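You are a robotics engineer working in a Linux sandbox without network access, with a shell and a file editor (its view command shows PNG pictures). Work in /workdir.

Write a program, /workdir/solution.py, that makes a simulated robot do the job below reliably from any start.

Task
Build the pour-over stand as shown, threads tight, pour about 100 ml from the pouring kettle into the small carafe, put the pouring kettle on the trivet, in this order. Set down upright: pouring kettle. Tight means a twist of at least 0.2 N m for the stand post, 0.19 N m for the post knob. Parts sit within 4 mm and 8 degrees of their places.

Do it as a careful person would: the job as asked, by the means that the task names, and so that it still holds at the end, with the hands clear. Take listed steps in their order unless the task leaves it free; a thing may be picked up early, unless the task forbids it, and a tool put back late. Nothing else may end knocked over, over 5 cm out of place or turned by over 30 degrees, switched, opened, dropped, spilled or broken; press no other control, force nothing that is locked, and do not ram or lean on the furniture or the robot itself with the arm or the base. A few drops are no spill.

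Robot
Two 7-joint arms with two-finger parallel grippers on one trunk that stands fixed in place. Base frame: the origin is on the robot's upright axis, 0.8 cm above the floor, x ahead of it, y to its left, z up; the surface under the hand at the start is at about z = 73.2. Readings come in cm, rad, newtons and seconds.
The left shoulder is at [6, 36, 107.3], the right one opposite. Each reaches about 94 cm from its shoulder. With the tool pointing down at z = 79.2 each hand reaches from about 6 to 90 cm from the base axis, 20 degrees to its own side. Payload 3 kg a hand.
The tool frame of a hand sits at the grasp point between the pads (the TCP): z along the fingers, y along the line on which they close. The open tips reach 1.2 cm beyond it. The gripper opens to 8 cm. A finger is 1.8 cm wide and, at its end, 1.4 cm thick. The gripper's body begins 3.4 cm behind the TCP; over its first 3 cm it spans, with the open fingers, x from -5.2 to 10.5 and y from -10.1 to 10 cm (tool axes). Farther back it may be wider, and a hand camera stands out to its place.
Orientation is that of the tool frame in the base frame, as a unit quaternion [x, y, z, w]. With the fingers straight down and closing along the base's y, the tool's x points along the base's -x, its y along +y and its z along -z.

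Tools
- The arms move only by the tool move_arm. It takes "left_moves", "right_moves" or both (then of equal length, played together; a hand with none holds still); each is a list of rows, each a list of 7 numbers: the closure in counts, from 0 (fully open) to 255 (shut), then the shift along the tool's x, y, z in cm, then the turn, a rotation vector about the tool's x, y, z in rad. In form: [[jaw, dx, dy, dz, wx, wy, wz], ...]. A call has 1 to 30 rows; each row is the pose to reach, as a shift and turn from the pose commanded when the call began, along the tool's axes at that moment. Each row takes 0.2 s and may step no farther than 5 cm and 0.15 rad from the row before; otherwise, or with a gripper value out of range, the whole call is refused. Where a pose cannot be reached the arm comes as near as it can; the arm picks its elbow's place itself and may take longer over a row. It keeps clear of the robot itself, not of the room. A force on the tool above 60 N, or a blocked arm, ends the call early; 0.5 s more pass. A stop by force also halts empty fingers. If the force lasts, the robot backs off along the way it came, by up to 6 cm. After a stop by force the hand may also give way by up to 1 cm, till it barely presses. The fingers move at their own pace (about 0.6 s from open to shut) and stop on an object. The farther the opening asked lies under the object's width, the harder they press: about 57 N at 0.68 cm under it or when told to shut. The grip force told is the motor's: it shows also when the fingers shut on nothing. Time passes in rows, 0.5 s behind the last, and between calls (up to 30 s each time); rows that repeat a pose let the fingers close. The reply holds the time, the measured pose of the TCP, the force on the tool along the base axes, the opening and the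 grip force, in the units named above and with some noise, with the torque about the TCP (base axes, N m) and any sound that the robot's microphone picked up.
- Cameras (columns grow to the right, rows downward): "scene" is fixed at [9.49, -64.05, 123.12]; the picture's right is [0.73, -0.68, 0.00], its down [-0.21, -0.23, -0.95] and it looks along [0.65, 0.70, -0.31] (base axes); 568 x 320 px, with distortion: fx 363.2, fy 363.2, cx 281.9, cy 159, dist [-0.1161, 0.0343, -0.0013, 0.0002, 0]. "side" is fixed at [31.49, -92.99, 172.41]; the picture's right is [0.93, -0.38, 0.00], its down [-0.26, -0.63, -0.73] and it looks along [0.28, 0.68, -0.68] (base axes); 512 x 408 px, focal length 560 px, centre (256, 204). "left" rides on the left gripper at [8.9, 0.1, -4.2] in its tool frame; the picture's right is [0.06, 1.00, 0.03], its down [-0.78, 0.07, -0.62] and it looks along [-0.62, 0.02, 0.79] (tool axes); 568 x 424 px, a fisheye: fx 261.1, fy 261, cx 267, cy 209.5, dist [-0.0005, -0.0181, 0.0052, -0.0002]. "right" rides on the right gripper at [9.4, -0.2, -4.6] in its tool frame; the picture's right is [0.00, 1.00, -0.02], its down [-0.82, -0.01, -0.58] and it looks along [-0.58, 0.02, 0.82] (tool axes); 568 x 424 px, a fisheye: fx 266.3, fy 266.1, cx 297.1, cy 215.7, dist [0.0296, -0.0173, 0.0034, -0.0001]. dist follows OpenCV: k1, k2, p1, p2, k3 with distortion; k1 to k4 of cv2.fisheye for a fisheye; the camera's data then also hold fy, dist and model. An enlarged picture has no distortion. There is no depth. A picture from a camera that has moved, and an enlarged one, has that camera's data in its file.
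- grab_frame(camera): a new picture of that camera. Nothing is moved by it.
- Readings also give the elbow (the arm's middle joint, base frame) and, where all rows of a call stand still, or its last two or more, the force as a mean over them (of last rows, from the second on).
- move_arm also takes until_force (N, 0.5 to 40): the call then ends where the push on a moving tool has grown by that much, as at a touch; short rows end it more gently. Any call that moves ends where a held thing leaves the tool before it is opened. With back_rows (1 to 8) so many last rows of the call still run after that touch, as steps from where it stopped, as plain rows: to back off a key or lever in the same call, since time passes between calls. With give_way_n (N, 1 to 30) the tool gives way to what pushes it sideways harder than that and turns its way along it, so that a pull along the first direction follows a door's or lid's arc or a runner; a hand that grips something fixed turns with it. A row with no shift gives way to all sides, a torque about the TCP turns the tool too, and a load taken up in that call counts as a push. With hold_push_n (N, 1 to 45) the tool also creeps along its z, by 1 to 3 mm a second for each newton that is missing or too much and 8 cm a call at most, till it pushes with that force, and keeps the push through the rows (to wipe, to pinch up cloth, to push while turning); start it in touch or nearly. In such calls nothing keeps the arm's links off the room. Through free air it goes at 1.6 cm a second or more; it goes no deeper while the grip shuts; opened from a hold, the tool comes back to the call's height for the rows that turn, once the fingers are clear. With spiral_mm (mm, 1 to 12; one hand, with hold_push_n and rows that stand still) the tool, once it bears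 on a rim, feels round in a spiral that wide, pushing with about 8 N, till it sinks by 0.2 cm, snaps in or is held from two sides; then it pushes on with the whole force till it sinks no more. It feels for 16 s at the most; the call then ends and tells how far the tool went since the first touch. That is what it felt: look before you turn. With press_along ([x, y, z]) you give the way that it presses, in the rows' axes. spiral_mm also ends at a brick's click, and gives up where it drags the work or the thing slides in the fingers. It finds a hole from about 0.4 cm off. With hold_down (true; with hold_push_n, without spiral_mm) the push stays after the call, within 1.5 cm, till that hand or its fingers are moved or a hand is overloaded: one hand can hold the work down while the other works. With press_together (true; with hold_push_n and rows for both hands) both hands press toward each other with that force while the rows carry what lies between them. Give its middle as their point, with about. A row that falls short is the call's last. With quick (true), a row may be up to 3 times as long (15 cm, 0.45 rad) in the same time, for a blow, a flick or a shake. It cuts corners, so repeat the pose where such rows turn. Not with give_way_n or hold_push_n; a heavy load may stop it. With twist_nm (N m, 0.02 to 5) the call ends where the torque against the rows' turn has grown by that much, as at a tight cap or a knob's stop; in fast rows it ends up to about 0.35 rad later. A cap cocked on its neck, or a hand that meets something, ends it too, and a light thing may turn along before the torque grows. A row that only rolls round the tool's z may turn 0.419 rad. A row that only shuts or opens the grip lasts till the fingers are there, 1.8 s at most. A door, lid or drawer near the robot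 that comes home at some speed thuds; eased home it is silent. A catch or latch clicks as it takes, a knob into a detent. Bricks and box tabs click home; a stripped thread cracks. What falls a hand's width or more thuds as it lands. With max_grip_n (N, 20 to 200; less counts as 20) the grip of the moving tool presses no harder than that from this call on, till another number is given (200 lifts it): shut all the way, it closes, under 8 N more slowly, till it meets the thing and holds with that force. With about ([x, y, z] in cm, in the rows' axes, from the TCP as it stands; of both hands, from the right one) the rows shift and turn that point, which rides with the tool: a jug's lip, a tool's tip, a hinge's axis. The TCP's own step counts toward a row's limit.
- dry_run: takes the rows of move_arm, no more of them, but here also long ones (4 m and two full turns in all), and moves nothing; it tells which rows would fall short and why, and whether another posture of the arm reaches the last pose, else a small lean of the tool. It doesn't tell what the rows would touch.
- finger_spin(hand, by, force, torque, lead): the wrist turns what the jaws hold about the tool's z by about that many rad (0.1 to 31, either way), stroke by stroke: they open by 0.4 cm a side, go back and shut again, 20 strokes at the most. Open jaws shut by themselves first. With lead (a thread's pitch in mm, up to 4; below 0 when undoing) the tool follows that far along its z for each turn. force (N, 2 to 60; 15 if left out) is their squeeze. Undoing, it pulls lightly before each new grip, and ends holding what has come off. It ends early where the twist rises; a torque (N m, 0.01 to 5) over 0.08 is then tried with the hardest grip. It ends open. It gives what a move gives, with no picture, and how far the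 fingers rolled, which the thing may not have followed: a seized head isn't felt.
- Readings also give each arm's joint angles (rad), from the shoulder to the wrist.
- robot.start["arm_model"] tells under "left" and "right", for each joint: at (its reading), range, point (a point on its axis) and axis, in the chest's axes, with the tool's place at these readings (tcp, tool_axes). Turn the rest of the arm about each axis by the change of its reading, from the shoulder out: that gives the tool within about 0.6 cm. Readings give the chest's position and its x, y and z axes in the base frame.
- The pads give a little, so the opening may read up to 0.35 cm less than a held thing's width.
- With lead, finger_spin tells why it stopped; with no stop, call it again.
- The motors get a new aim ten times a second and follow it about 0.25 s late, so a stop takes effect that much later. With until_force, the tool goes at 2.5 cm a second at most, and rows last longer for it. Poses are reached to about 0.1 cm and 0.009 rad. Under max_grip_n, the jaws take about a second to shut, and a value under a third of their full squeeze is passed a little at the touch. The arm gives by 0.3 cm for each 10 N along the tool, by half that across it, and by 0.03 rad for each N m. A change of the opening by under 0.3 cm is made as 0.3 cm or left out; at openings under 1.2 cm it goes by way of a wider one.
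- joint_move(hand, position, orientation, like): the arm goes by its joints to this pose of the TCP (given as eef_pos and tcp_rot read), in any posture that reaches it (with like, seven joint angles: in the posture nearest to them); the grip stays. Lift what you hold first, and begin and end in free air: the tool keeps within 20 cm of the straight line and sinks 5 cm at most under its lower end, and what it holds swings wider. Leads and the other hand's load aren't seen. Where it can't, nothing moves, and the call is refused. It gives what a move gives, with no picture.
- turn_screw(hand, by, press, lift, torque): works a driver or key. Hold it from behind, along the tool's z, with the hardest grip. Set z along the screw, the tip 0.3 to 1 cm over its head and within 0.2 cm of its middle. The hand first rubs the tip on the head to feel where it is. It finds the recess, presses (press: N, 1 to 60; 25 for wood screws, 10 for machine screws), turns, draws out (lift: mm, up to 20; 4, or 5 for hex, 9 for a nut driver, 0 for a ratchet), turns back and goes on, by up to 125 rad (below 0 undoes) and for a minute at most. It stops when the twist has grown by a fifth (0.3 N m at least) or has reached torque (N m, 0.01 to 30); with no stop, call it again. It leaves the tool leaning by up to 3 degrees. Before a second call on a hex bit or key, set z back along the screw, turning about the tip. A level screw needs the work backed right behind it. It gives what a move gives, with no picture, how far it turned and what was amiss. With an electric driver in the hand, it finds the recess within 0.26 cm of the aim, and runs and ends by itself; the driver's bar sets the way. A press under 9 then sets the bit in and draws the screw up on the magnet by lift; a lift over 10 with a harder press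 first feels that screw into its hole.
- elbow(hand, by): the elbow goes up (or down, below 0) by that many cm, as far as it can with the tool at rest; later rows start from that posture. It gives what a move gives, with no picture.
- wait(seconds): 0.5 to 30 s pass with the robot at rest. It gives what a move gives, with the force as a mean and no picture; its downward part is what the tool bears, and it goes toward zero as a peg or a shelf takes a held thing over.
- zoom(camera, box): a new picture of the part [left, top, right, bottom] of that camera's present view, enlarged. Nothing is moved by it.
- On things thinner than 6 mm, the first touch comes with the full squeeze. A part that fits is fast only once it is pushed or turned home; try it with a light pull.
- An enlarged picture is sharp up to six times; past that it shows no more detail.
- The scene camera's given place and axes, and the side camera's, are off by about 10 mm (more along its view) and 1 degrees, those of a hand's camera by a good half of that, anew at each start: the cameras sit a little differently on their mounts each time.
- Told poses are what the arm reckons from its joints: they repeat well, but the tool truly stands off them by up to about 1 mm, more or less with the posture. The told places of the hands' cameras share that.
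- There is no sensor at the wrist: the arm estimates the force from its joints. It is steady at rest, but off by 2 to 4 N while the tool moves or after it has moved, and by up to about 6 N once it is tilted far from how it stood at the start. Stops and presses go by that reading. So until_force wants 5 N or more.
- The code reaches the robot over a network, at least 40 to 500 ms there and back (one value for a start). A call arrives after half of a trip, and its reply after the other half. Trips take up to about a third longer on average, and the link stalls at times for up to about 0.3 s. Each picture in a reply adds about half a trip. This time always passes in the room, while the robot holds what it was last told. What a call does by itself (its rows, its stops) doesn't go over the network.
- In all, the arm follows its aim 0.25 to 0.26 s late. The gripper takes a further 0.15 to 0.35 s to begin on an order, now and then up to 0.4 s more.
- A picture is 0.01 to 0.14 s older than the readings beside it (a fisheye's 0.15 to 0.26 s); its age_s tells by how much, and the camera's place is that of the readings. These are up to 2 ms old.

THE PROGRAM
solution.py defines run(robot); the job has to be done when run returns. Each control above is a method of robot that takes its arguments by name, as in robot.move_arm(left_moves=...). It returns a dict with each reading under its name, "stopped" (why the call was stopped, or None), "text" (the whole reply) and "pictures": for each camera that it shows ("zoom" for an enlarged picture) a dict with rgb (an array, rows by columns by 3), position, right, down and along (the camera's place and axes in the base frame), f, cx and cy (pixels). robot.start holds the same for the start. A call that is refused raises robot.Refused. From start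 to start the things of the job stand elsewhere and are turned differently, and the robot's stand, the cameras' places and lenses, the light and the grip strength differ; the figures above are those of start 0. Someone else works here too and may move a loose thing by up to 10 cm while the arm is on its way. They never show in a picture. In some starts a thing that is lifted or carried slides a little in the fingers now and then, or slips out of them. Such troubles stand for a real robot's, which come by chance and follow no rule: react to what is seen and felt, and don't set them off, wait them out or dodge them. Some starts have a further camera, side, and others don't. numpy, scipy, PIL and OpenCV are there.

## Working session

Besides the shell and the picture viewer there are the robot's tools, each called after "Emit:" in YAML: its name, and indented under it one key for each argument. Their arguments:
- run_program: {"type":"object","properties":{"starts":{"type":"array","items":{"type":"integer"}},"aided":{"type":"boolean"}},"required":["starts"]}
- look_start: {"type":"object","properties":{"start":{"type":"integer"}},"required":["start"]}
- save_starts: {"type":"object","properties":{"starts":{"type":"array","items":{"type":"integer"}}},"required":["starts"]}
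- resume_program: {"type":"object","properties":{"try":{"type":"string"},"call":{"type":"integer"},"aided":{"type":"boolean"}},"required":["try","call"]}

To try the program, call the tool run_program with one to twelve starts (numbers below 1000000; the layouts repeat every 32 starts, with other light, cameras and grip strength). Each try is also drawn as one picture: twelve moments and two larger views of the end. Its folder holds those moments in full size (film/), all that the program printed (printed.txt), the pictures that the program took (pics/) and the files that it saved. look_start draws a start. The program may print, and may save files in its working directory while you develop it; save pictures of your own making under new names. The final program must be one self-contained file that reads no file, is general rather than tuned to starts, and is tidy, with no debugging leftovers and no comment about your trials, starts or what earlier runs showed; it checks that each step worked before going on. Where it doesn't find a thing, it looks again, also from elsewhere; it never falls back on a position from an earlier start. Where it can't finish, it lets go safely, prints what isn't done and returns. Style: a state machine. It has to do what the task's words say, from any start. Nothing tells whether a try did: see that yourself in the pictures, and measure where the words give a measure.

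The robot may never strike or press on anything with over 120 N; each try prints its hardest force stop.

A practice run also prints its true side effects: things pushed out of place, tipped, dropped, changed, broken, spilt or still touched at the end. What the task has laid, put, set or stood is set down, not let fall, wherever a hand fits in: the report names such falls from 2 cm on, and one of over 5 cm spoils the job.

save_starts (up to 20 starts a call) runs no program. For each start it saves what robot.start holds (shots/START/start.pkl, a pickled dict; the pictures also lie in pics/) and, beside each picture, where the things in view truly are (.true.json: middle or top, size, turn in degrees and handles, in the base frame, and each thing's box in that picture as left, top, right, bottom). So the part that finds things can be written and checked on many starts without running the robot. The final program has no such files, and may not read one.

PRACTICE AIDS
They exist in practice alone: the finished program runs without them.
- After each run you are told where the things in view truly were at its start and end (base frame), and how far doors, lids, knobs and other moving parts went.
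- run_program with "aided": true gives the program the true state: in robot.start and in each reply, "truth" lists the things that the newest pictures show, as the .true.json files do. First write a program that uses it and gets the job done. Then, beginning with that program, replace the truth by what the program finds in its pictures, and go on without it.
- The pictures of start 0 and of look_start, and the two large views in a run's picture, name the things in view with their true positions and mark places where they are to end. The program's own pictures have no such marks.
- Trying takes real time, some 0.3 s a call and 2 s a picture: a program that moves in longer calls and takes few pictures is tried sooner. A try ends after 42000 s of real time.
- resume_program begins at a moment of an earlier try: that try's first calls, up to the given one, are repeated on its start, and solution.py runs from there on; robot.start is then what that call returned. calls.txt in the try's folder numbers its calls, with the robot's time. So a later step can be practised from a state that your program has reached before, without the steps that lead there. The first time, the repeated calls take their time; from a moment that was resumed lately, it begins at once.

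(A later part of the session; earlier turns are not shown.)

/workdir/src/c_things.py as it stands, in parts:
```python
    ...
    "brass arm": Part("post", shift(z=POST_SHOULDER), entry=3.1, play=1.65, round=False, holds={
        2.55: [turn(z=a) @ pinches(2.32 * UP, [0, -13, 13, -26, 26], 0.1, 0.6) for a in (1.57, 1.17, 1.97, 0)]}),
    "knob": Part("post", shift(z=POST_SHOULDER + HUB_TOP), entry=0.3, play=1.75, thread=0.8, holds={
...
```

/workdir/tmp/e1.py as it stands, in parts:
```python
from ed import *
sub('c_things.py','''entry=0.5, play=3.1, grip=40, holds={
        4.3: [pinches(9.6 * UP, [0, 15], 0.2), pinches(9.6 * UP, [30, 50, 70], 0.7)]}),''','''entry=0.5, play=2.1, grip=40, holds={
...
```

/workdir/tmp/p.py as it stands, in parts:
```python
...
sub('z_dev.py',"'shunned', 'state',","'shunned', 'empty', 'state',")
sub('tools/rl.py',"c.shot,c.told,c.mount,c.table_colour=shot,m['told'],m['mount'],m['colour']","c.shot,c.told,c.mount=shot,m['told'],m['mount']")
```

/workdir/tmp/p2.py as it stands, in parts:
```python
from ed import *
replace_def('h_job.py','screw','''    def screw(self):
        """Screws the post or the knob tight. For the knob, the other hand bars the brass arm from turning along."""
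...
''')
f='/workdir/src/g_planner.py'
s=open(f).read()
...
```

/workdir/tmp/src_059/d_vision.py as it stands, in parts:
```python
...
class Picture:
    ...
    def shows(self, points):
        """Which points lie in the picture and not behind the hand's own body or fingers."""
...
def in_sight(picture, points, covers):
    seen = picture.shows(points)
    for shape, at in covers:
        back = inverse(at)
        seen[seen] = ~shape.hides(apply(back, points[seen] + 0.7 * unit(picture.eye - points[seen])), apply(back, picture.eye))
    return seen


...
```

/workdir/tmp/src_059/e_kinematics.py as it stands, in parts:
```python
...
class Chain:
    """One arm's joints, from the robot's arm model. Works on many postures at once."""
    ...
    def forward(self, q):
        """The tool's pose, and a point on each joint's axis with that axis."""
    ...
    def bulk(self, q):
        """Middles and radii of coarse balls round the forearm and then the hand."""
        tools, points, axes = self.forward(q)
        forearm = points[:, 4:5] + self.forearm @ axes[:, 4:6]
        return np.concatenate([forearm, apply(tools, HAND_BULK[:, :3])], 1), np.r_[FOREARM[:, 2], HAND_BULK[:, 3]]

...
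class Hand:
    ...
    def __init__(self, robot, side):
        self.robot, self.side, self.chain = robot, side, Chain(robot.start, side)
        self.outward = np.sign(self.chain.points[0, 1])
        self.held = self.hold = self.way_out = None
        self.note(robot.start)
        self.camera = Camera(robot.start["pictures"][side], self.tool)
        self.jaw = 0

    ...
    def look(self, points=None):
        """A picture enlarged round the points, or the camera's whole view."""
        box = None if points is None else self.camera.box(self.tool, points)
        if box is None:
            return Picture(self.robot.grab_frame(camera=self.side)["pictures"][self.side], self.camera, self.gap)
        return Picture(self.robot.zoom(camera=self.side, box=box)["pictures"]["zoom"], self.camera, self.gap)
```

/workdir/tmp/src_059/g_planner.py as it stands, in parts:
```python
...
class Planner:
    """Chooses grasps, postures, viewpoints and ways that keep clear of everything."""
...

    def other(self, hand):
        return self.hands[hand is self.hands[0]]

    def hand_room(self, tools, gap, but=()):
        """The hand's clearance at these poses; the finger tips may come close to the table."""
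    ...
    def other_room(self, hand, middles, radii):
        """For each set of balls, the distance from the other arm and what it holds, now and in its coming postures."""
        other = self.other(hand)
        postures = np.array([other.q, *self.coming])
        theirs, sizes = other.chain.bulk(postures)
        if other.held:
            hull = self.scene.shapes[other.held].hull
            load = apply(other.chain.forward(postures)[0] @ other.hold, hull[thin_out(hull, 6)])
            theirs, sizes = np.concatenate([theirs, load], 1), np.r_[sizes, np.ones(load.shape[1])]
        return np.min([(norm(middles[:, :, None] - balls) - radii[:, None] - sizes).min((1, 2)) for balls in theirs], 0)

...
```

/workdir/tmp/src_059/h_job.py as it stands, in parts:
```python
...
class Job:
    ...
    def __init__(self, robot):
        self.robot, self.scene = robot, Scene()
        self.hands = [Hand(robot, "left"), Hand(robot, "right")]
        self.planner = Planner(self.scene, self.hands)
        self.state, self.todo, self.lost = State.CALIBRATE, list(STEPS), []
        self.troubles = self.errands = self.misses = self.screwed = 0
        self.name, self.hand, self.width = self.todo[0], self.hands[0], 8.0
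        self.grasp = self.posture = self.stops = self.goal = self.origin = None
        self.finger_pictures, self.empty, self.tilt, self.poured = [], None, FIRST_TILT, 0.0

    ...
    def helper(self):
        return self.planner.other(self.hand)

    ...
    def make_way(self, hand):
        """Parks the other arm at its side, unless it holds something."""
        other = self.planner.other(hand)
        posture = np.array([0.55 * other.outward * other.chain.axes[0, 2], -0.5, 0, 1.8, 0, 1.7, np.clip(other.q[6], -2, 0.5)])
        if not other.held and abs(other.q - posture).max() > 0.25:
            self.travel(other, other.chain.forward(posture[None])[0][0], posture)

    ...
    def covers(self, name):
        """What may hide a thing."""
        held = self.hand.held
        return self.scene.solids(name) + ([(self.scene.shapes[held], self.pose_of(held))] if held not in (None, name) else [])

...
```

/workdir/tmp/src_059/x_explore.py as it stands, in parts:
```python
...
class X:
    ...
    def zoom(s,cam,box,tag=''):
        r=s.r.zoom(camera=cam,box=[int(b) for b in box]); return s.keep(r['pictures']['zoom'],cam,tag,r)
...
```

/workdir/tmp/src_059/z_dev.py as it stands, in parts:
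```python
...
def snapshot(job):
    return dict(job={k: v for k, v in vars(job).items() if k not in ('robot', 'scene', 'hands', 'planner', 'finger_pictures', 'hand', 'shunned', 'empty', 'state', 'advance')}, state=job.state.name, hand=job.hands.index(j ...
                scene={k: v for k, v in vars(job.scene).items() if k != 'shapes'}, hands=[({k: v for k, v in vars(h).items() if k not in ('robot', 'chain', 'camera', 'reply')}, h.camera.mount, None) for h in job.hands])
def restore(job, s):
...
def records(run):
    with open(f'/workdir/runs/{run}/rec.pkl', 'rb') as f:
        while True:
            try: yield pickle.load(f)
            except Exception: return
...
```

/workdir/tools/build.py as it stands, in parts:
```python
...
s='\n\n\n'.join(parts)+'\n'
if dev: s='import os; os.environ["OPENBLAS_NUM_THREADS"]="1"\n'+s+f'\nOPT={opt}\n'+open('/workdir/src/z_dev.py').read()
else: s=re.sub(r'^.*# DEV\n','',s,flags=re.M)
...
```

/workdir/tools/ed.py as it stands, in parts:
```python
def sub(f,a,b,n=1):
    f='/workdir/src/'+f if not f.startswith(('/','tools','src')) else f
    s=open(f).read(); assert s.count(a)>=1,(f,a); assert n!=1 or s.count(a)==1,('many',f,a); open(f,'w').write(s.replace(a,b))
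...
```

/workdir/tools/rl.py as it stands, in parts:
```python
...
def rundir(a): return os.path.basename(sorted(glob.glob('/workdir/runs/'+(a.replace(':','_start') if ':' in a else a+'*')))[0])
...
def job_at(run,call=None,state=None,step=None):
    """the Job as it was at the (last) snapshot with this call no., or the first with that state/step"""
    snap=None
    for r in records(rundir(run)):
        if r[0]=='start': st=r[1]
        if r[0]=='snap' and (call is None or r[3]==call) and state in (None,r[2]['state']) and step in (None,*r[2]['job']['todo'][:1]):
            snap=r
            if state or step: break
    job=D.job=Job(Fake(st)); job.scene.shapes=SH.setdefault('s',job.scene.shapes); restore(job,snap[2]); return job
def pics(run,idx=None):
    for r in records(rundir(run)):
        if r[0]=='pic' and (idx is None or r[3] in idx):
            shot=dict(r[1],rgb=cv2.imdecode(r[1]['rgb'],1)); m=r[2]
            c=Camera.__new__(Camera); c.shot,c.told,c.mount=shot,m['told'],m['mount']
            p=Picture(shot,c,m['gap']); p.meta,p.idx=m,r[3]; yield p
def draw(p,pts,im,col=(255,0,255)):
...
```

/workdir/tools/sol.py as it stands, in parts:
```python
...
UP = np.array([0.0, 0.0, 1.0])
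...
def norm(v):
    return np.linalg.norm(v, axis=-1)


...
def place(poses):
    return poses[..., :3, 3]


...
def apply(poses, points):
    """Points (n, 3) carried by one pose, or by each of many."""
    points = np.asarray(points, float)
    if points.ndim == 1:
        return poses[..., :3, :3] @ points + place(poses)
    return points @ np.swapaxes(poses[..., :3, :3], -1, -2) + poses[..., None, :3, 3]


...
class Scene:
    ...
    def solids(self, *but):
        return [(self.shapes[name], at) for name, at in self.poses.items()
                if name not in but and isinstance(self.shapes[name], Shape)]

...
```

View /workdir/tmp/a.png

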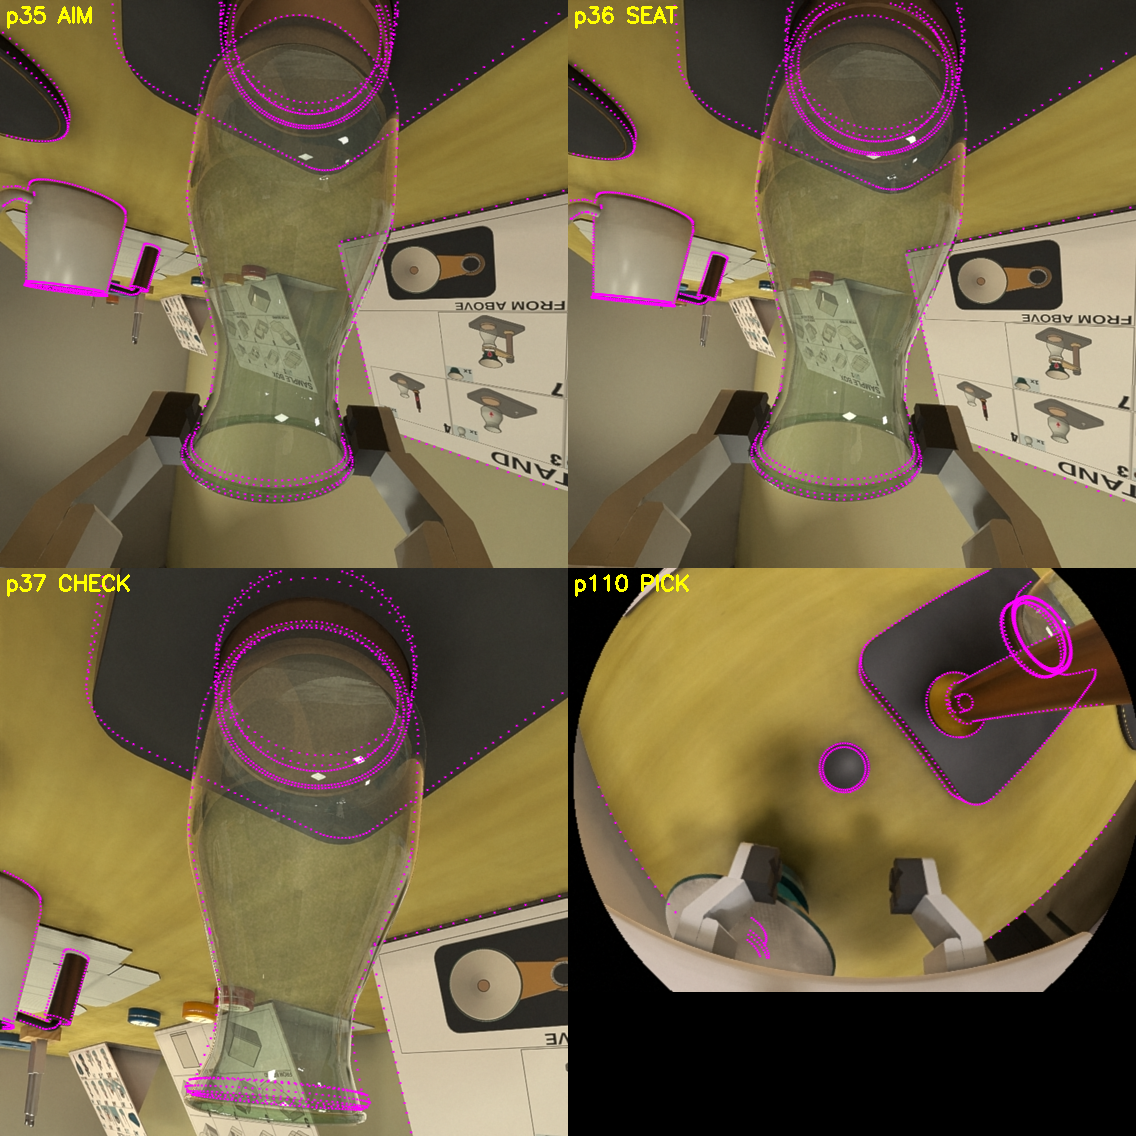

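```bash
cd /workdir
cd tools; grep -n -B4 -A3 "Trouble" ../runs/060_start52/log.txt | cut -c1-150 | head -40; grep -n -B6 -A12 "Trouble" ../runs/060_start132/log.txt | cut -c1-190; grep -n -E "square|armyaw|ring|spiral" ../runs/060_start84/log.txt
```

```text
257-    measure p118 base by=[-0.02 -0.02 -0.  ] like=1.17 err=[-0.06 -0.09  0.02]
258-    twist p118 withstood=False drag=-0.03 to_go=2.3
259-    stroke p118 turned=3.49 dz=0.22 off=[-0.08  0.1  -0.22] force=[-8.1 -1.6 14.1] gap=2.55
260-    measure p119 base by=[-0.06  0.05 -0.  ] like=0.48 err=[-0.12 -0.03  0.02]
261:Trouble in SCREW: the base is not where it was
262-RECOVER ['knob'] right  call 435 t 738.8 cpu 42 cost 9.0
263-SEARCH ['knob'] right  call 438 t 747.4 cpu 42 cost 9.0
264-    search p121 base merit=[1.49 1.29 0.92]
--
271-SCREW ['knob'] right  call 459 t 782.6 cpu 46 cost 2.5
272-    axis p124 far=0.04 angle=0.0
273-    measure p125 base by=[-0.03  0.   -0.  ] like=1.43 err=[-0.03 -0.    0.02]
274-    measure p126 base by=[-0.11 -0.1   0.  ] like=0.42 err=[-0.14 -0.1   0.02]
275:Trouble in SCREW: the base is not where it was
276-RECOVER ['knob'] right  call 472 t 806.8 cpu 48 cost 10.9
277-SEARCH ['knob'] right  call 475 t 814.7 cpu 48 cost 10.9
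278-    search p128 base merit=[1.47 1.23 0.9 ]
--
286-    axis p131 far=0.08 angle=0.01
287-    measure p133 base by=[-0.05  0.08 -0.  ] like=0.83 err=[-0.05  0.05  0.02]
288-    twist p133 withstood=True drag=0.11 to_go=-1.24
289-    measure p134 base by=[-0.08 -0.01 -0.  ] like=0.81 err=[-0.13  0.05  0.02]
290:Trouble in SCREW: the base is not where it was
291-RECOVER ['knob'] right  call 510 t 870.5 cpu 53 cost 11.6
292-SEARCH ['knob'] right  call 513 t 878.6 cpu 53 cost 11.6
293-    search p136 base merit=[1.49 1.29 0.83]
--
300-SCREW ['knob'] right  call 533 t 913.8 cpu 57 cost 2.5
301-    axis p138 far=0.04 angle=0.0
302-    measure p139 base by=[-0.04  0.08 -0.  ] like=1.39 err=[-0.04  0.09  0.02]
303-    measure p140 base by=[-0.04 -0.05 -0.  ] like=0.77 err=[-0.09  0.04  0.02]
304:Trouble in SCREW: the base is not where it was
305-RECOVER ['knob'] right  call 545 t 935.3 cpu 60 cost 11.9
306-SEARCH ['knob'] right  call 548 t 943.4 cpu 60 cost 11.9
307-    search p142 base merit=[1.48 1.29 0.83]
159-    check p80 post off=[-0.    0.07 -0.  ] rot=[-0.01  0.04  0.  ] like=1.45 err=[ 0.09  0.1  -0.34]
160-PLAN ['brass arm'] left  call 257 t 448.7 cpu 39 cost 1.0
161-PICK ['brass arm'] left  call 257 t 448.7 cpu 39 cost 1.9
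162-    measure p82 brass arm by=[-0.05 -0.03 -0.  ] like=1.38 err=[ 0.08 -0.14 -0.29]
163-    measure p83 brass arm by=[ 0.03 -0.01 -0.  ] like=1.37 err=[ 0.13 -0.15 -0.29]
164-    ! move_arm  stopped in row 1 (left hand): the force on the tool passed its limit at 60 N (the readings are from after the stop); the commanded {'stops so far': '1, the hardest at 60 
165:Trouble in PICK: the fingers missed the brass arm
166-RECOVER ['brass arm'] left  call 267 t 462.9 cpu 40 cost 1.9
167-    ! move_arm   {'stops so far': '1, the hardest at 60 N'}
168-    ! move_arm   {'stops so far': '1, the hardest at 60 N'}
169-SEARCH ['brass arm'] left  call 269 t 466.9 cpu 40 cost 1.9
170-    ! joint_move   {'stops so far': '1, the hardest at 60 N'}
171-    ! joint_move   {'stops so far': '1, the hardest at 60 N'}
172-    ! move_arm   {'stops so far': '1, the hardest at 60 N'}
173-    ! move_arm   {'stops so far': '1, the hardest at 60 N'}
174-    ! joint_move   {'stops so far': '1, the hardest at 60 N'}
175-    ! move_arm   {'stops so far': '1, the hardest at 60 N'}
176-    ! move_arm   {'stops so far': '1, the hardest at 60 N'}
177-    ! joint_move   {'stops so far': '1, the hardest at 60 N'}
216:    square p105 yaw=2.94 like=1.38
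222:    armyaw p106 rot=[0.02 0.03 2.74]
242:    ring p116 aside=0.11
```

```bash
cd /workdir/tools; python rl.py 060:52 119,126,134 3 0.75; python calls.py 060_start132 264 268 L | cut -c1-260; sed -n 196,245p ../runs/060_start84/log.txt | grep -v -E "^ *(measure|hold)" | cut -c1-150; sed -n 1,140p ../src/d_vision.py
```

```text
264 move_arm l until_force=8 t 458.5 [64.35, 4.1, 80.35] [-0.5, 0.1, 1.0] [-0.06, 0.0, 0.03] 4.17 
265 zoom l t None None None None None 
266 move_arm l until_force=8 t 461.9 [64.44, 4.14, 76.91] [-0.3, 0.6, 1.0] [-0.1, 0.0, -0.01] 4.17 
267 move_arm l max_grip_n=200.0 t 462.9 [64.37, 4.06, 76.93] [-0.4, -0.5, 1.6] [0.09, 0.12, 0.0] 5.19 stopped in row 1 (left hand): the force 
268 move_arm l max_grip_n=200 t 463.7 [64.4, 4.08, 76.94] [0.0, -0.8, 0.6] [0.14, 0.1, 0.03] 4.23 
    twist p96 withstood=False drag=0.11 to_go=9.53
    stroke p96 turned=3.51 dz=0.05 off=[ 0.04 -0.03 -0.09] force=[-6.4  1.2 15. ] gap=2.6
    twist p97 withstood=False drag=-0.25 to_go=6.04
    stroke p97 turned=3.49 dz=0.05 off=[ 0.04 -0.05 -0.06] force=[-3.6 -0.8 16.7] gap=2.68
    twist p98 withstood=False drag=-0.01 to_go=2.55
    stroke p98 turned=3.49 dz=0.05 off=[ 0.07 -0.04 -0.09] force=[-2.4 -4.  16. ] gap=2.66
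    twist p99 withstood=False drag=0.02 to_go=-0.95
    stroke p99 turned=3.5 dz=0.07 off=[ 0.01 -0.01 -0.06] force=[-4.9 -0.6 13.2] gap=2.57
    twist p100 withstood=True drag=0.02 to_go=-1.82
    twist p101 withstood=True drag=0.02 to_go=-1.87
    twist p102 withstood=True drag=-0.27 to_go=-1.88
    twist p103 withstood=True drag=0.37 to_go=-1.9
    stroke p103 turned=0.94 dz=0.03 off=[ 0.    0.03 -0.  ] force=[-1.8 -0.9  1.7] gap=2.52
    square p105 yaw=2.94 like=1.38
    screw p105 to_go=-1.9 vain=1
RELEASE ['knob'] right  call 353 t 659.6 cpu 41 cost 9.1
CHECK ['knob'] right  call 356 t 667.9 cpu 41 cost 9.1
    check p106 knob off=[-0.01 -0.07 -0.  ] rot=[0.   0.01 0.  ] like=1.45 err=[ 0.03 -0.13  0.03]
    armyaw p106 rot=[0.02 0.03 2.74]
PLAN ['dripper'] right  call 357 t 667.9 cpu 41 cost 9.1
PICK ['dripper'] right  call 357 t 667.9 cpu 42 cost 1.7
LIFT ['dripper'] right  call 372 t 695.3 cpu 43 cost 1.7
CARRY ['dripper'] right  call 374 t 697.8 cpu 44 cost 1.7
AIM ['dripper'] right  call 377 t 703.4 cpu 44 cost 0.8
    aim p114 miss=[0.   0.06]
    aim p115 miss=[-0.02 -0.12]
    aim p116 miss=[0.04 0.08]
SEAT ['dripper'] right  call 386 t 710.6 cpu 45 cost 0.8
    seat p116 high=0.06
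    ring p116 aside=0.11
RELEASE ['dripper'] right  call 388 t 719.4 cpu 45 cost 0.8
CHECK ['dripper'] right  call 390 t 724.0 cpu 45 cost 0.8
from c_things import *


# ---------------------------------------------------------------- pictures

OPPONENT = np.array([[1 / 3, 1 / 3, 1 / 3], [1, -1, 0], [0.5, 0.5, -1]], np.float32)


def camera_pose(shot):
    return frame(shot["position"], shot["along"], shot["right"])


def through_lens(shot, points):
    """Pixels of points given in the camera's frame."""
    flat = points[..., :2] / np.maximum(points[..., 2:], 1e-3)
    if shot.get("model") == "fisheye":
        radius = norm(points[..., :2]) + 1e-9
        angle = np.arctan2(radius, points[..., 2])
        flat = points[..., :2] * (angle * np.polyval([*shot["dist"][::-1], 1], angle ** 2) / radius)[..., None]
    return flat * [shot["f"], shot.get("fy", shot["f"])] + [shot["cx"], shot["cy"]]


def read(image, pixels):
    flat = np.resize(pixels.astype(np.float32), (pixels.size // 2048 + 1, 1024, 2))
    values = cv2.remap(image, np.clip(flat, -9, 9000), None, cv2.INTER_LINEAR, borderMode=cv2.BORDER_REPLICATE)
    return values.reshape(-1, image.shape[2])[:pixels.size // 2].reshape(pixels.shape[:-1] + image.shape[2:])


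def ramp(value, zero, one):
    return np.clip((value - zero) / (one - zero), 0, 1)


class Camera:
    """A hand's camera: where it is said to sit on the tool, and where it does sit."""

    def __init__(self, shot, tool):
        self.shot = shot
        self.told = self.mount = inverse(tool) @ camera_pose(shot)

    def box(self, tool, points):
        """The square part of the view that holds the points, or None if they are out of view."""
        pixels = through_lens(self.shot, apply(inverse(tool @ self.mount), points))
        size = self.shot["rgb"].shape[1::-1]
        low, high = np.clip(pixels.min(0), 0, size), np.clip(pixels.max(0), 0, size)
        return [int(v) for v in (*low, *high)] if min(high - low) > 8 else None


class Picture:
    def __init__(self, shot, camera, gap):
        self.shot, self.camera, self.gap, self.made = shot, camera, gap, {}
        self.tool, self.table_colour = camera_pose(shot) @ inverse(camera.told), None

    @property
    def eye(self):
        return place(self.tool @ self.camera.mount)

    def project(self, points):
        return through_lens(self.shot, apply(inverse(self.tool @ self.camera.mount), points))

    def pixel(self, points):
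        """The size of a pixel at these points."""
        local = apply(inverse(self.tool @ self.camera.mount), points)
        far = norm(local) if self.shot.get("model") else np.maximum(local[..., 2], 0.6 * norm(local))
        return np.median(far) / self.shot["f"]

    def holds(self, points):
        pixels = self.project(points)
        return np.all((pixels > 2) & (pixels < np.array(self.shot["rgb"].shape[1::-1]) - 3), -1)

    def shows(self, points):
        """Which points lie in the picture and not behind the hand's own body or fingers."""
        eye = place(self.camera.mount)
        ray = apply(inverse(self.tool), points) - eye
        seen = self.holds(points) & (unit(ray) @ self.camera.mount[:3, 2] > 0.52)
        for x in (1.05, 0, -1.05):
            share = (x - eye[0]) / np.minimum(ray[..., 0], -1e-6)
            out, z = abs(eye[1] + ray[..., 1] * share) - self.gap / 2, eye[2] + ray[..., 2] * share
            finger = (out > ramp(z, -0.8, -1.0) - 0.12) & (out < 1.4 + 1.1 * ramp(z, -0.4, -2.1))
            seen &= (share > 1) | (z > 1.3) | ((z > -3.0) & ~finger)
        return seen

    def colours(self, blur):
        """Lightness, redness and yellowness on a log scale, blurred by about that many pixels."""
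        key = "colours", round(2 * np.log2(max(blur, 0.7)))
        if key not in self.made:
            logs = np.log(self.shot["rgb"].astype(np.float32) + 20) @ OPPONENT.T
            self.made[key] = cv2.GaussianBlur(logs, (0, 0), 2 ** (key[1] / 2))
        return self.made[key]

    def edge_field(self, width):
        """The way that edges run, as a vector of the doubled angle, spread over about that many pixels."""
        key = "edges", round(2 * np.log2(max(width, 1)))
        if key not in self.made:
            width = 2 ** (key[1] / 2)
            dy, dx = np.gradient(self.colours(width / 4), axis=(0, 1))
            tensor = np.stack([(dx * dx - dy * dy).sum(-1), (2 * dx * dy).sum(-1), (dx * dx + dy * dy).sum(-1)], -1)
            tensor = cv2.GaussianBlur(tensor / np.sqrt(tensor[..., 2:] + 1e-6), (0, 0), width / 1.6)
            self.made[key] = tensor[..., :2] / (tensor[..., 2:] + 0.04 / width)
        return self.made[key]

    def edginess(self, points, tangents, slack):
        """From -1 to 1, how much the picture has edges along the tangents within the slack (cm) of the points."""
        pixels = self.project(points)
        run = unit(self.project(points + 0.1 * tangents) - pixels)
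        field = read(self.edge_field(slack / self.pixel(points)), pixels)
        return field[..., 0] * (run[..., 1] ** 2 - run[..., 0] ** 2) - 2 * field[..., 1] * run[..., 0] * run[..., 1]

    def match(self, points, tangents, reach):
        """For contour points: the way across, how far that way the best edge lies, and how clear it is."""
        across = unit(np.cross(points - self.eye, tangents))
        along = unit(np.cross(across, points - self.eye))
        pixel = self.pixel(points)
        reach = max(reach, 2.5 * pixel)
        step = reach / 7
        offsets = np.arange(-9, 10) * step
        blur = max(0.7, 0.5 * step / pixel)
        strips = points + along * np.array([-2, 0, 2])[:, None, None, None] * blur * pixel + across * offsets[:, None, None]
        colours = read(self.colours(blur), self.project(strips))
        jump = norm(np.gradient(colours.mean(0), axis=0)) * 2.5 * blur * pixel / step
        drift = norm(colours[2] - colours[0]) * 0.6
        clarity = jump ** 2 / (jump ** 2 + 6 * drift ** 2 + 0.035 ** 2)
        peak = (jump[1:-1] > jump[:-2]) & (jump[1:-1] >= jump[2:])
        merit = (clarity * np.sqrt(jump) * np.exp(-(offsets[:, None] / reach) ** 2))[1:-1] * peak
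        best, each = merit.argmax(0) + 1, np.arange(len(points))
        before, top, after = (jump[best + k, each] for k in (-1, 0, 1))
        offset = offsets[best] + step * np.clip(0.5 * (after - before) / (2 * top - before - after + 1e-9), -0.5, 0.5)
        return across, offset, clarity[best, each] * peak.any(0)

    def gauge(self, spots):
        """Notes how the table looks, from spots of which a good part are bare. Tones are judged against that."""
        colours = read(self.colours(1), self.project(spots[self.shows(spots)]))
        if len(colours) < 20:
            colours = self.colours(1).reshape(-1, 3)
        self.table_colour = np.median(colours[colours[:, 2] >= np.median(colours[:, 2])], 0)

    def tones(self, points):
        """From 0 to 1, how much the colour at each point is of each tone."""
        light, red, yellow = np.moveaxis(read(self.colours(0.12 / self.pixel(points)), self.project(points)), -1, 0)
        table = self.table_colour
        light, pale = light - table[0], ramp(yellow / table[2], 0.8, 0.55)
```

View /workdir/tmp/a.png

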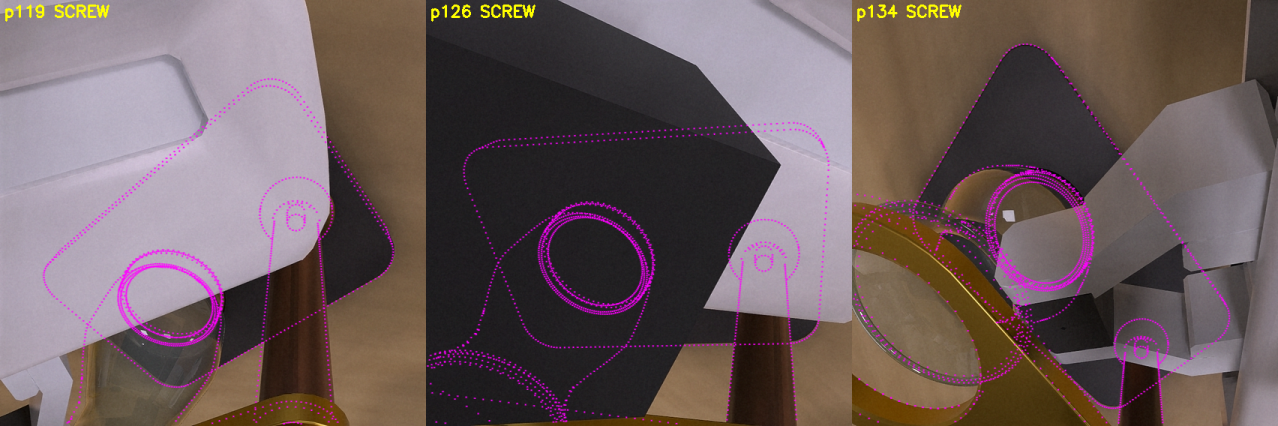

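```bash
cd /workdir/tools; sed -n 140,353p ../src/d_vision.py; cat ed.py
```

```text
        light, pale = light - table[0], ramp(yellow / table[2], 0.8, 0.55)
        return np.stack([0 * light, ramp(light, 0.0, -0.25) * pale, ramp(light, -0.25, 0.1) * pale,
                         ramp(light, -0.05, -0.3) * ramp(red - table[1], -0.05, 0.05) * ramp(yellow / table[2], 0.25, 0.45),
                         ramp(light, -0.7, -0.4) * (1 - pale), ramp(red, 0.02, -0.1),
                         ramp(yellow / table[2], 0.97, 0.85) * ramp(light, -0.6, -0.35) * ramp(light, 0.35, 0.2)], -1)


# ---------------------------------------------------------------- fitting shapes to pictures

def in_sight(picture, points, covers):
    seen = picture.shows(points)
    for shape, at in covers:
        back = inverse(at)
        seen[seen] = ~shape.hides(apply(back, points[seen] + 0.7 * unit(picture.eye - points[seen])), apply(back, picture.eye))
    return seen


def sight_edges(picture, shape, at, reach, covers):
    """The shape's contour points in sight, with the way across, the offset and clarity of their edges, and weights."""
    points, tangents, weight = shape.contour(apply(inverse(at), picture.eye))
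    points, tangents = apply(at, points), tangents @ at[:3, :3].T
    weight = weight * norm(np.cross(unit(points - picture.eye), tangents))
    seen = in_sight(picture, points, covers)
    if seen.sum() < 8:
        return None
    return points[seen], *picture.match(points[seen], tangents[seen], reach), weight[seen]


def levers(points, across, axes):
    """How a small shift and turn in the given frame moves the points across their edges."""
    points, across = apply(inverse(axes), points), across @ axes[:3, :3]
    return np.concatenate([across, np.cross(points, across)], -1)


def nudge(change):
    return pose(change[:3]) @ turn(*change[3:])


def robust_solve(rows, spread_of, so_far):
    """The change that best explains the (levers, offsets, weights, tolerance) rows, within the given spreads."""
    lever, offset, weight, tolerance = (np.concatenate(v) for v in zip(*rows))
    stiffness, change = 1 / np.maximum(spread_of, 1e-5) ** 2, np.zeros(len(so_far))
    for widen in (2, 1.5, 1, 1, 1):
        trust = weight / (1 + ((offset - lever @ change) / (widen * tolerance)) ** 2) ** 2
        change = np.linalg.solve(lever.T @ (lever * trust[:, None]) + np.diag(stiffness),
                                 lever.T @ (trust * offset) - stiffness * so_far)
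    return change


def fit(shape, at, pictures, freedom, covers=(), axes=None, reaches=(0.8, 0.4, 0.2, 0.12)):
    """The pose near the given one whose contours best meet the pictures' edges; freedom is its spread in the axes."""
    axes, moved = pose(apply(at, shape.middle)) if axes is None else axes, np.zeros(6)
    relative = inverse(axes) @ at
    for reach in reaches:
        rows = []
        for picture in pictures:
            if edges := sight_edges(picture, shape, axes @ relative, reach, covers):
                points, across, offset, clarity, weight = edges
                pixel = picture.pixel(points)
                rows.append((levers(points, across, axes), offset, weight * clarity / (0.1 + pixel) ** 2,
                             np.full(len(points), max(0.5 * reach, pixel))))
        if rows:
            change = robust_solve(rows, np.array(freedom), moved)
            axes, moved = axes @ nudge(change), moved + change
    return axes @ relative


def likeliest(shape, poses, offsets, pictures, count):
    """Of the poses, each shifted by the best of the offsets, those whose contours meet the most edges."""
    scores = np.zeros((len(poses), len(offsets)))
    for score, at in zip(scores, poses):
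        for picture in pictures:
            points, tangents, weight = shape.contour(apply(inverse(at), picture.eye))
            points, tangents = apply(at, points), tangents @ at[:3, :3].T
            seen = np.flatnonzero(picture.shows(points))[::len(points) // 200 + 1]
            if len(seen) > 8:
                score += picture.edginess(points[seen] + offsets[:, None], tangents[seen], 0.3) @ weight[seen] / weight[seen].sum()
    best = np.argsort(-scores.max(1))[:count]
    return pose(offsets[scores[best].argmax(1)]) @ poses[best]


def support(shape, at, pictures, covers=()):
    """The shares of the shape's contours and of its tones that the pictures bear out, or None if it is out of sight."""
    met, whole, toned = 0, 0, []
    for picture in pictures:
        if edges := sight_edges(picture, shape, at, 0.2, covers):
            points, _, offset, clarity, weight = edges
            met += weight @ (ramp(clarity, 0.15, 0.65) * ramp(abs(offset) - picture.pixel(points), 0.14, 0.04))
            whole += weight.sum()
        if edges and picture.table_colour is not None:
            points, tones = shape.patches(apply(inverse(at), picture.eye))
            points = apply(at, points)
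            seen = in_sight(picture, points, covers)
            if seen.any():
                toned.extend(picture.tones(points[seen])[np.arange(seen.sum()), tones[seen]])
    return (met / whole, np.mean(toned or 1)) if whole else None


def calibrate(finger_pictures, shape=None, at=None, pictures=()):
    """Sets the cameras' mounts by the look of their own fingers and of one thing, and gives that thing's pose."""
    cameras = list(dict.fromkeys(picture.camera for picture in finger_pictures))
    spreads = np.concatenate([[1, 1, 1, 0.02, 0.02, 0.02] * len(cameras), [3, 3, 3, 0, 0, 0.2]])

    def row(picture, points, across, offset, weight, tolerance, of_thing=0):
        lever, first = np.zeros((len(points), len(spreads))), 6 * cameras.index(picture.camera)
        lever[:, first:first + 6], lever[:, -6:] = -levers(points, across, picture.tool), of_thing
        return lever, offset, weight, np.full(len(points), tolerance)

    for reach in (0.2, 0.15, 0.1, 0.07, 0.07):
        rows = []
        for picture in finger_pictures:
            points, tangents, _ = finger_wire(picture.gap).edges
            points, tangents = apply(picture.tool, points), tangents @ picture.tool[:3, :3].T
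            across, offset, clarity = picture.match(points, tangents, reach)
            rows.append(row(picture, points, across, offset, clarity * picture.holds(points) / 0.03 ** 2, 0.5 * reach))
        for picture in pictures:
            if edges := sight_edges(picture, shape, at, 4 * reach, ()):
                points, across, offset, clarity, weight = edges
                rows.append(row(picture, points, across, offset, weight * clarity / 0.3 ** 2, 2 * reach,
                                levers(points, across, at)))
        change = robust_solve(rows, spreads, 0 * spreads).reshape(-1, 6)
        for camera, its_change in zip(cameras, change):
            camera.mount = nudge(its_change) @ camera.mount
        at = at if shape is None else at @ nudge(change[-1])
    for picture in (*finger_pictures, *pictures):
        picture.made.clear()
    return at


def rough_mount(finger_pictures):
    """Shifts a camera's mount till its fingers lie about where its pictures show them."""
    shifts = np.mgrid[-1.5:1.6:0.25, -1.2:1.3:0.12, -1.5:1.6:0.12].reshape(3, -1).T
    score = 0
    for picture in finger_pictures:
        points, tangents, _ = (v[::3] for v in finger_wire(picture.gap).edges)
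        held = picture.holds(apply(picture.tool, points))
        score += picture.edginess(apply(picture.tool, points[held] - shifts[:, None]),
                                  tangents[held] @ picture.tool[:3, :3].T, 0.14).sum(1)
    camera = finger_pictures[0].camera
    camera.mount = pose(shifts[np.argmax(score)]) @ camera.mount


class Sweep:
    """Looks for shapes all over a part of the table, by maps of edges and tones at each height."""

    def __init__(self, pictures, low, high, floor, step=0.4, slack=0.5):
        self.pictures, self.step, self.slack, self.levels = pictures, step, slack, {}
        self.grid = np.moveaxis(np.mgrid[low[0]:high[0]:step, low[1]:high[1]:step, floor:floor + 1:2][..., 0], 0, -1)

    def level(self, height):
        if height not in self.levels:
            points, total, count = self.grid + UP * height, np.zeros(self.grid.shape[:2] + (9,)), 0.3
            for picture in self.pictures:
                seen = picture.shows(points)
                if seen.any():
                    ways = [picture.edginess(points[seen], heading(k * np.pi / 4), self.slack) for k in range(4)]
                    total[seen] += np.c_[(ways[0] - ways[2]) / 2, (ways[1] - ways[3]) / 2, picture.tones(points[seen])]
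                    count += seen[..., None]
            self.levels[height] = np.moveaxis(total / count, -1, 0).astype(np.float32)
        return self.levels[height]

    def _gather(self, points, channels, weights):
        total = np.zeros(self.grid.shape[:2], np.float32)
        for point, channel, weight in zip(points, channels, weights):
            i, j = np.round(point[:2] / self.step).astype(int)
            source = self.level(round(point[2]))[channel, max(i, 0):i if i < 0 else None, max(j, 0):j if j < 0 else None]
            total[max(-i, 0):-i if i > 0 else None, max(-j, 0):-j if j > 0 else None] += np.float32(weight) * source
        return total

    def find(self, shape, rest, yaws, count):
        """The likeliest poses of a shape that lies as in the rest pose, turned by one of the yaws."""
        above = apply(inverse(rest), UP * 300)
        points, tangents, weight = shape.contour(above)
        some = np.searchsorted(np.cumsum(weight), (np.arange(70) + 0.5) / 70 * weight.sum())
        spots, tones = shape.patches(above)
        few = slice(None, None, len(spots) // 30 + 1)
        scores = []
        for at in turn(z=yaws) @ rest:
            run = tangents[some] @ at[:3, :3].T
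            score = self._gather(np.tile(apply(at, points[some]), (2, 1)), np.repeat([0, 1], 70),
                                 np.r_[run[:, 0] ** 2 - run[:, 1] ** 2, 2 * run[:, 0] * run[:, 1]] / 70)
            if len(spots):
                score *= 0.3 + self._gather(apply(at, spots[few]), tones[few] + 2, np.ones(30)) / len(spots[few])
            scores.append(score)
        scores = np.array(scores)
        best = np.argpartition(-scores, 2000, None)[:2000]
        found = []
        for k, i, j in zip(*np.unravel_index(best[np.argsort(-scores.flat[best])], scores.shape)):
            if len(found) < count and all(norm(self.grid[i, j] - p) > 2 or abs(wrap(yaws[k] - y)) > 0.6 for p, y in found):
                found.append((self.grid[i, j], yaws[k]))
        return [pose(p) @ turn(z=y) @ rest for p, y in found]


def water_levels(now, empty):
    """Compares two (picture, carafe's pose). Tells whether the floor has turned blue with water, and gives volumes (ml)
    with how well the far edge of a calm surface shows at each as the topmost change."""
    heights = np.arange(0.35, 8, 0.04)
    radii = np.interp(heights, *np.transpose(CARAFE_INSIDE[-2::-1])[::-1])

    def edges_and_floor(picture, carafe):
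        away = place(carafe) - picture.eye
        ways = heading(np.arctan2(away[1], away[0]) + np.linspace(-1, 1, 31))
        arcs = place(carafe) + UP * heights[:, None, None] + ways * radii[:, None, None]
        disc = place(carafe) + UP * heights[0] + np.r_[ways, -ways] * np.linspace(0.5, 1.7, 4)[:, None, None]
        colours = picture.colours(0.04 / picture.pixel(arcs))
        under, over, floor = (read(colours, picture.project(points)) for points in (arcs - 0.11 * UP, arcs + 0.11 * UP, disc))
        return under - over, np.median(floor, (0, 1)) - np.median(over[heights > 5], (0, 1))

    (edges, floor), (old_edges, old_floor) = edges_and_floor(*now), edges_and_floor(*empty)
    light, red, yellow = np.moveaxis(edges - old_edges, -1, 0)
    change = 0.6 * abs(light) - red - yellow - 0.3 * ndimage.maximum_filter1d(norm(old_edges), 5, 0)
    merit = ndimage.gaussian_filter1d((0.7 * ramp(change, 0.02, 0.09) + 0.3 * ramp(change, 0.02, 0.4)).mean(1), 1.5)
    higher = np.r_[np.maximum.accumulate(merit[::-1])[::-1][10:], np.zeros(10)]
    return sum((old_floor - floor)[1:]) > 0.065, np.cumsum(np.pi * radii ** 2 * 0.04), merit - higher
def sub(f,a,b,n=1):
    f='/workdir/src/'+f if not f.startswith(('/','tools','src')) else f
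    s=open(f).read(); assert s.count(a)>=1,(f,a); assert n!=1 or s.count(a)==1,('many',f,a); open(f,'w').write(s.replace(a,b))
import re
def replace_def(f,name,new):
    """replaces a METHOD (or removes it if new is empty)"""
    f='/workdir/src/'+f; s=open(f).read()
    m=re.search(r'^( +)def '+name+r'\(.*?(?=^\1(def |@|# ---)|^\S|\Z)',s,flags=re.M|re.S); assert m,name
    tail=m.group(0)[len(m.group(0).rstrip()):]
    open(f,'w').write(s[:m.start()]+(new.strip('\n')+tail if new else '')+s[m.end():])
```

```bash
cd /workdir
PYTHONPATH=tools python - <<'EOF'
from ed import *
sub('d_vision.py','''class Picture:
    def __init__(self, shot, camera, gap):
        self.shot, self.camera, self.gap, self.made = shot, camera, gap, {}
''','''class Picture:
    """A picture from a hand's camera, with that hand's opening and the balls round the other arm at the time."""

    def __init__(self, shot, camera, gap, other_arm):
        self.shot, self.camera, self.gap, self.other_arm, self.made = shot, camera, gap, other_arm, {}
''')
sub('d_vision.py','''    seen = picture.shows(points)
    for shape, at in covers:
''','''    """Which points the picture shows, clear of the other arm and of the (shape, pose) covers."""
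    (middles,), radii = picture.other_arm
    rays = (points - picture.eye)[:, None]
    nearest = np.clip(np.sum(rays * (middles - picture.eye), -1) / norm(rays) ** 2, 0, 1)
    seen = picture.shows(points) & np.all(norm(picture.eye + rays * nearest[..., None] - middles) > radii, 1)
    for shape, at in covers:
''')
sub('e_kinematics.py',"self.held = self.hold = self.way_out = None","self.other = self.held = self.hold = self.way_out = None")
sub('e_kinematics.py','''        if box is None:
            return Picture(self.robot.grab_frame(camera=self.side)["pictures"][self.side], self.camera, self.gap)
        return Picture(self.robot.zoom(camera=self.side, box=box)["pictures"]["zoom"], self.camera, self.gap)''',
'''        if box is None:
            shot = self.robot.grab_frame(camera=self.side)["pictures"][self.side]
        else:
            shot = self.robot.zoom(camera=self.side, box=box)["pictures"]["zoom"]
        return Picture(shot, self.camera, self.gap, self.other.chain.bulk(self.other.q[None]))''')
sub('g_planner.py','''    def other(self, hand):
        return self.hands[hand is self.hands[0]]

''','')
sub('g_planner.py','self.other(hand)','hand.other',0)
sub('h_job.py','self.planner.other(self.hand)','self.hand.other')
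sub('h_job.py','self.planner.other(hand)','hand.other')
sub('h_job.py','''        self.planner = Planner(self.scene, self.hands)
''','''        self.hands[1].other, self.hands[0].other = self.hands
        self.planner = Planner(self.scene, self.hands)
''')
sub('z_dev.py',"('robot', 'chain', 'camera', 'reply')","('robot', 'chain', 'camera', 'reply', 'other')")
sub('c_things.py',"2.32 * UP","2.4 * UP")
sub('tools/rl.py','''    for r in records(rundir(run)):
        if r[0]=='pic' and''','''    Q={}
    for r in records(rundir(run)):
        if r[0]=='start': CH={s:Chain(r[1],s) for s in ('left','right')}; Q={s:r[1][s+'_joint angles'] for s in CH}
        if r[0]=='call': Q={s:r[3].get(s+'_joint angles',Q[s]) for s in CH}
        if r[0]=='pic' and''')
sub('tools/rl.py',"p=Picture(shot,c,m['gap']); p.meta","o='left' if m['side']=='right' else 'right'; p=Picture(shot,c,m['gap'],CH[o].bulk(np.array([Q[o]]))); p.Q=Q; p.meta")
EOF
grep -n "hand.other" src/*.py | cut -c1-170; python tools/build.py dev; cd tools; cat > t1.py <<'EOF'
from rl import *
from multiprocessing import Pool
def one(run):
    job=job_at(run,state='PLAN'); sc=job.scene; out=[]
    for p in pics(run):
        m=p.meta
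        if m['state'] in ('PICK','AIM') and p.shot.get('model'):
            sc.poses=m['poses']; h=job.hands[m['side']=='right']; o=h.other
            T=o.chain.forward(np.array([p.Q[o.side]]))[0][0]; C=T@o.camera.told
            q=Picture(dict(o.camera.shot,position=place(C),along=C[:3,2],right=C[:3,0]),o.camera,8,h.chain.bulk(np.array([p.Q[h.side]])))
            for n in ('dripper','carafe','kettle','post'):
                if n in sc.poses and n not in m['built'] and n not in m['step'] and 4<norm((place(sc.poses[n])-apply(p.tool,[0,0,7]))[:2])<20:
                    hull=apply(sc.poses[n],sc.shapes[n].hull)
                    out.append((in_sight(p,hull,sc.solids(n)).mean(),in_sight(q,hull,sc.solids(n)).mean(),q.shows(hull).mean()))
    return out
with Pool(2) as P: R=np.array(sum(P.map(one,[os.path.basename(d) for d in sorted(glob.glob('/workdir/runs/060_*')+glob.glob('/workdir/runs/057_*'))]),[]))
print(len(R))
for t in (.7,.5,.35,.2): print(t,(R>t).mean(0),(R[:,:2].max(1)>t).mean())
EOF
python t1.py
```

```text
src/g_planner.py:61:        other = hand.other
src/g_planner.py:312:        pourer = hand.other
src/g_planner.py:329:        middles = apply(inverse(hand.other.tool) @ tools, balls[:, :3])
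src/h_job.py:66:        return self.hand.other
src/h_job.py:440:        other = hand.other
2147 lines
200
0.7 [0.72 0.73 0.94] 0.92
0.5 [0.84 0.82 0.94] 0.945
0.35 [0.89 0.86 0.94] 0.96
0.2 [0.91 0.91 0.95] 0.975
```

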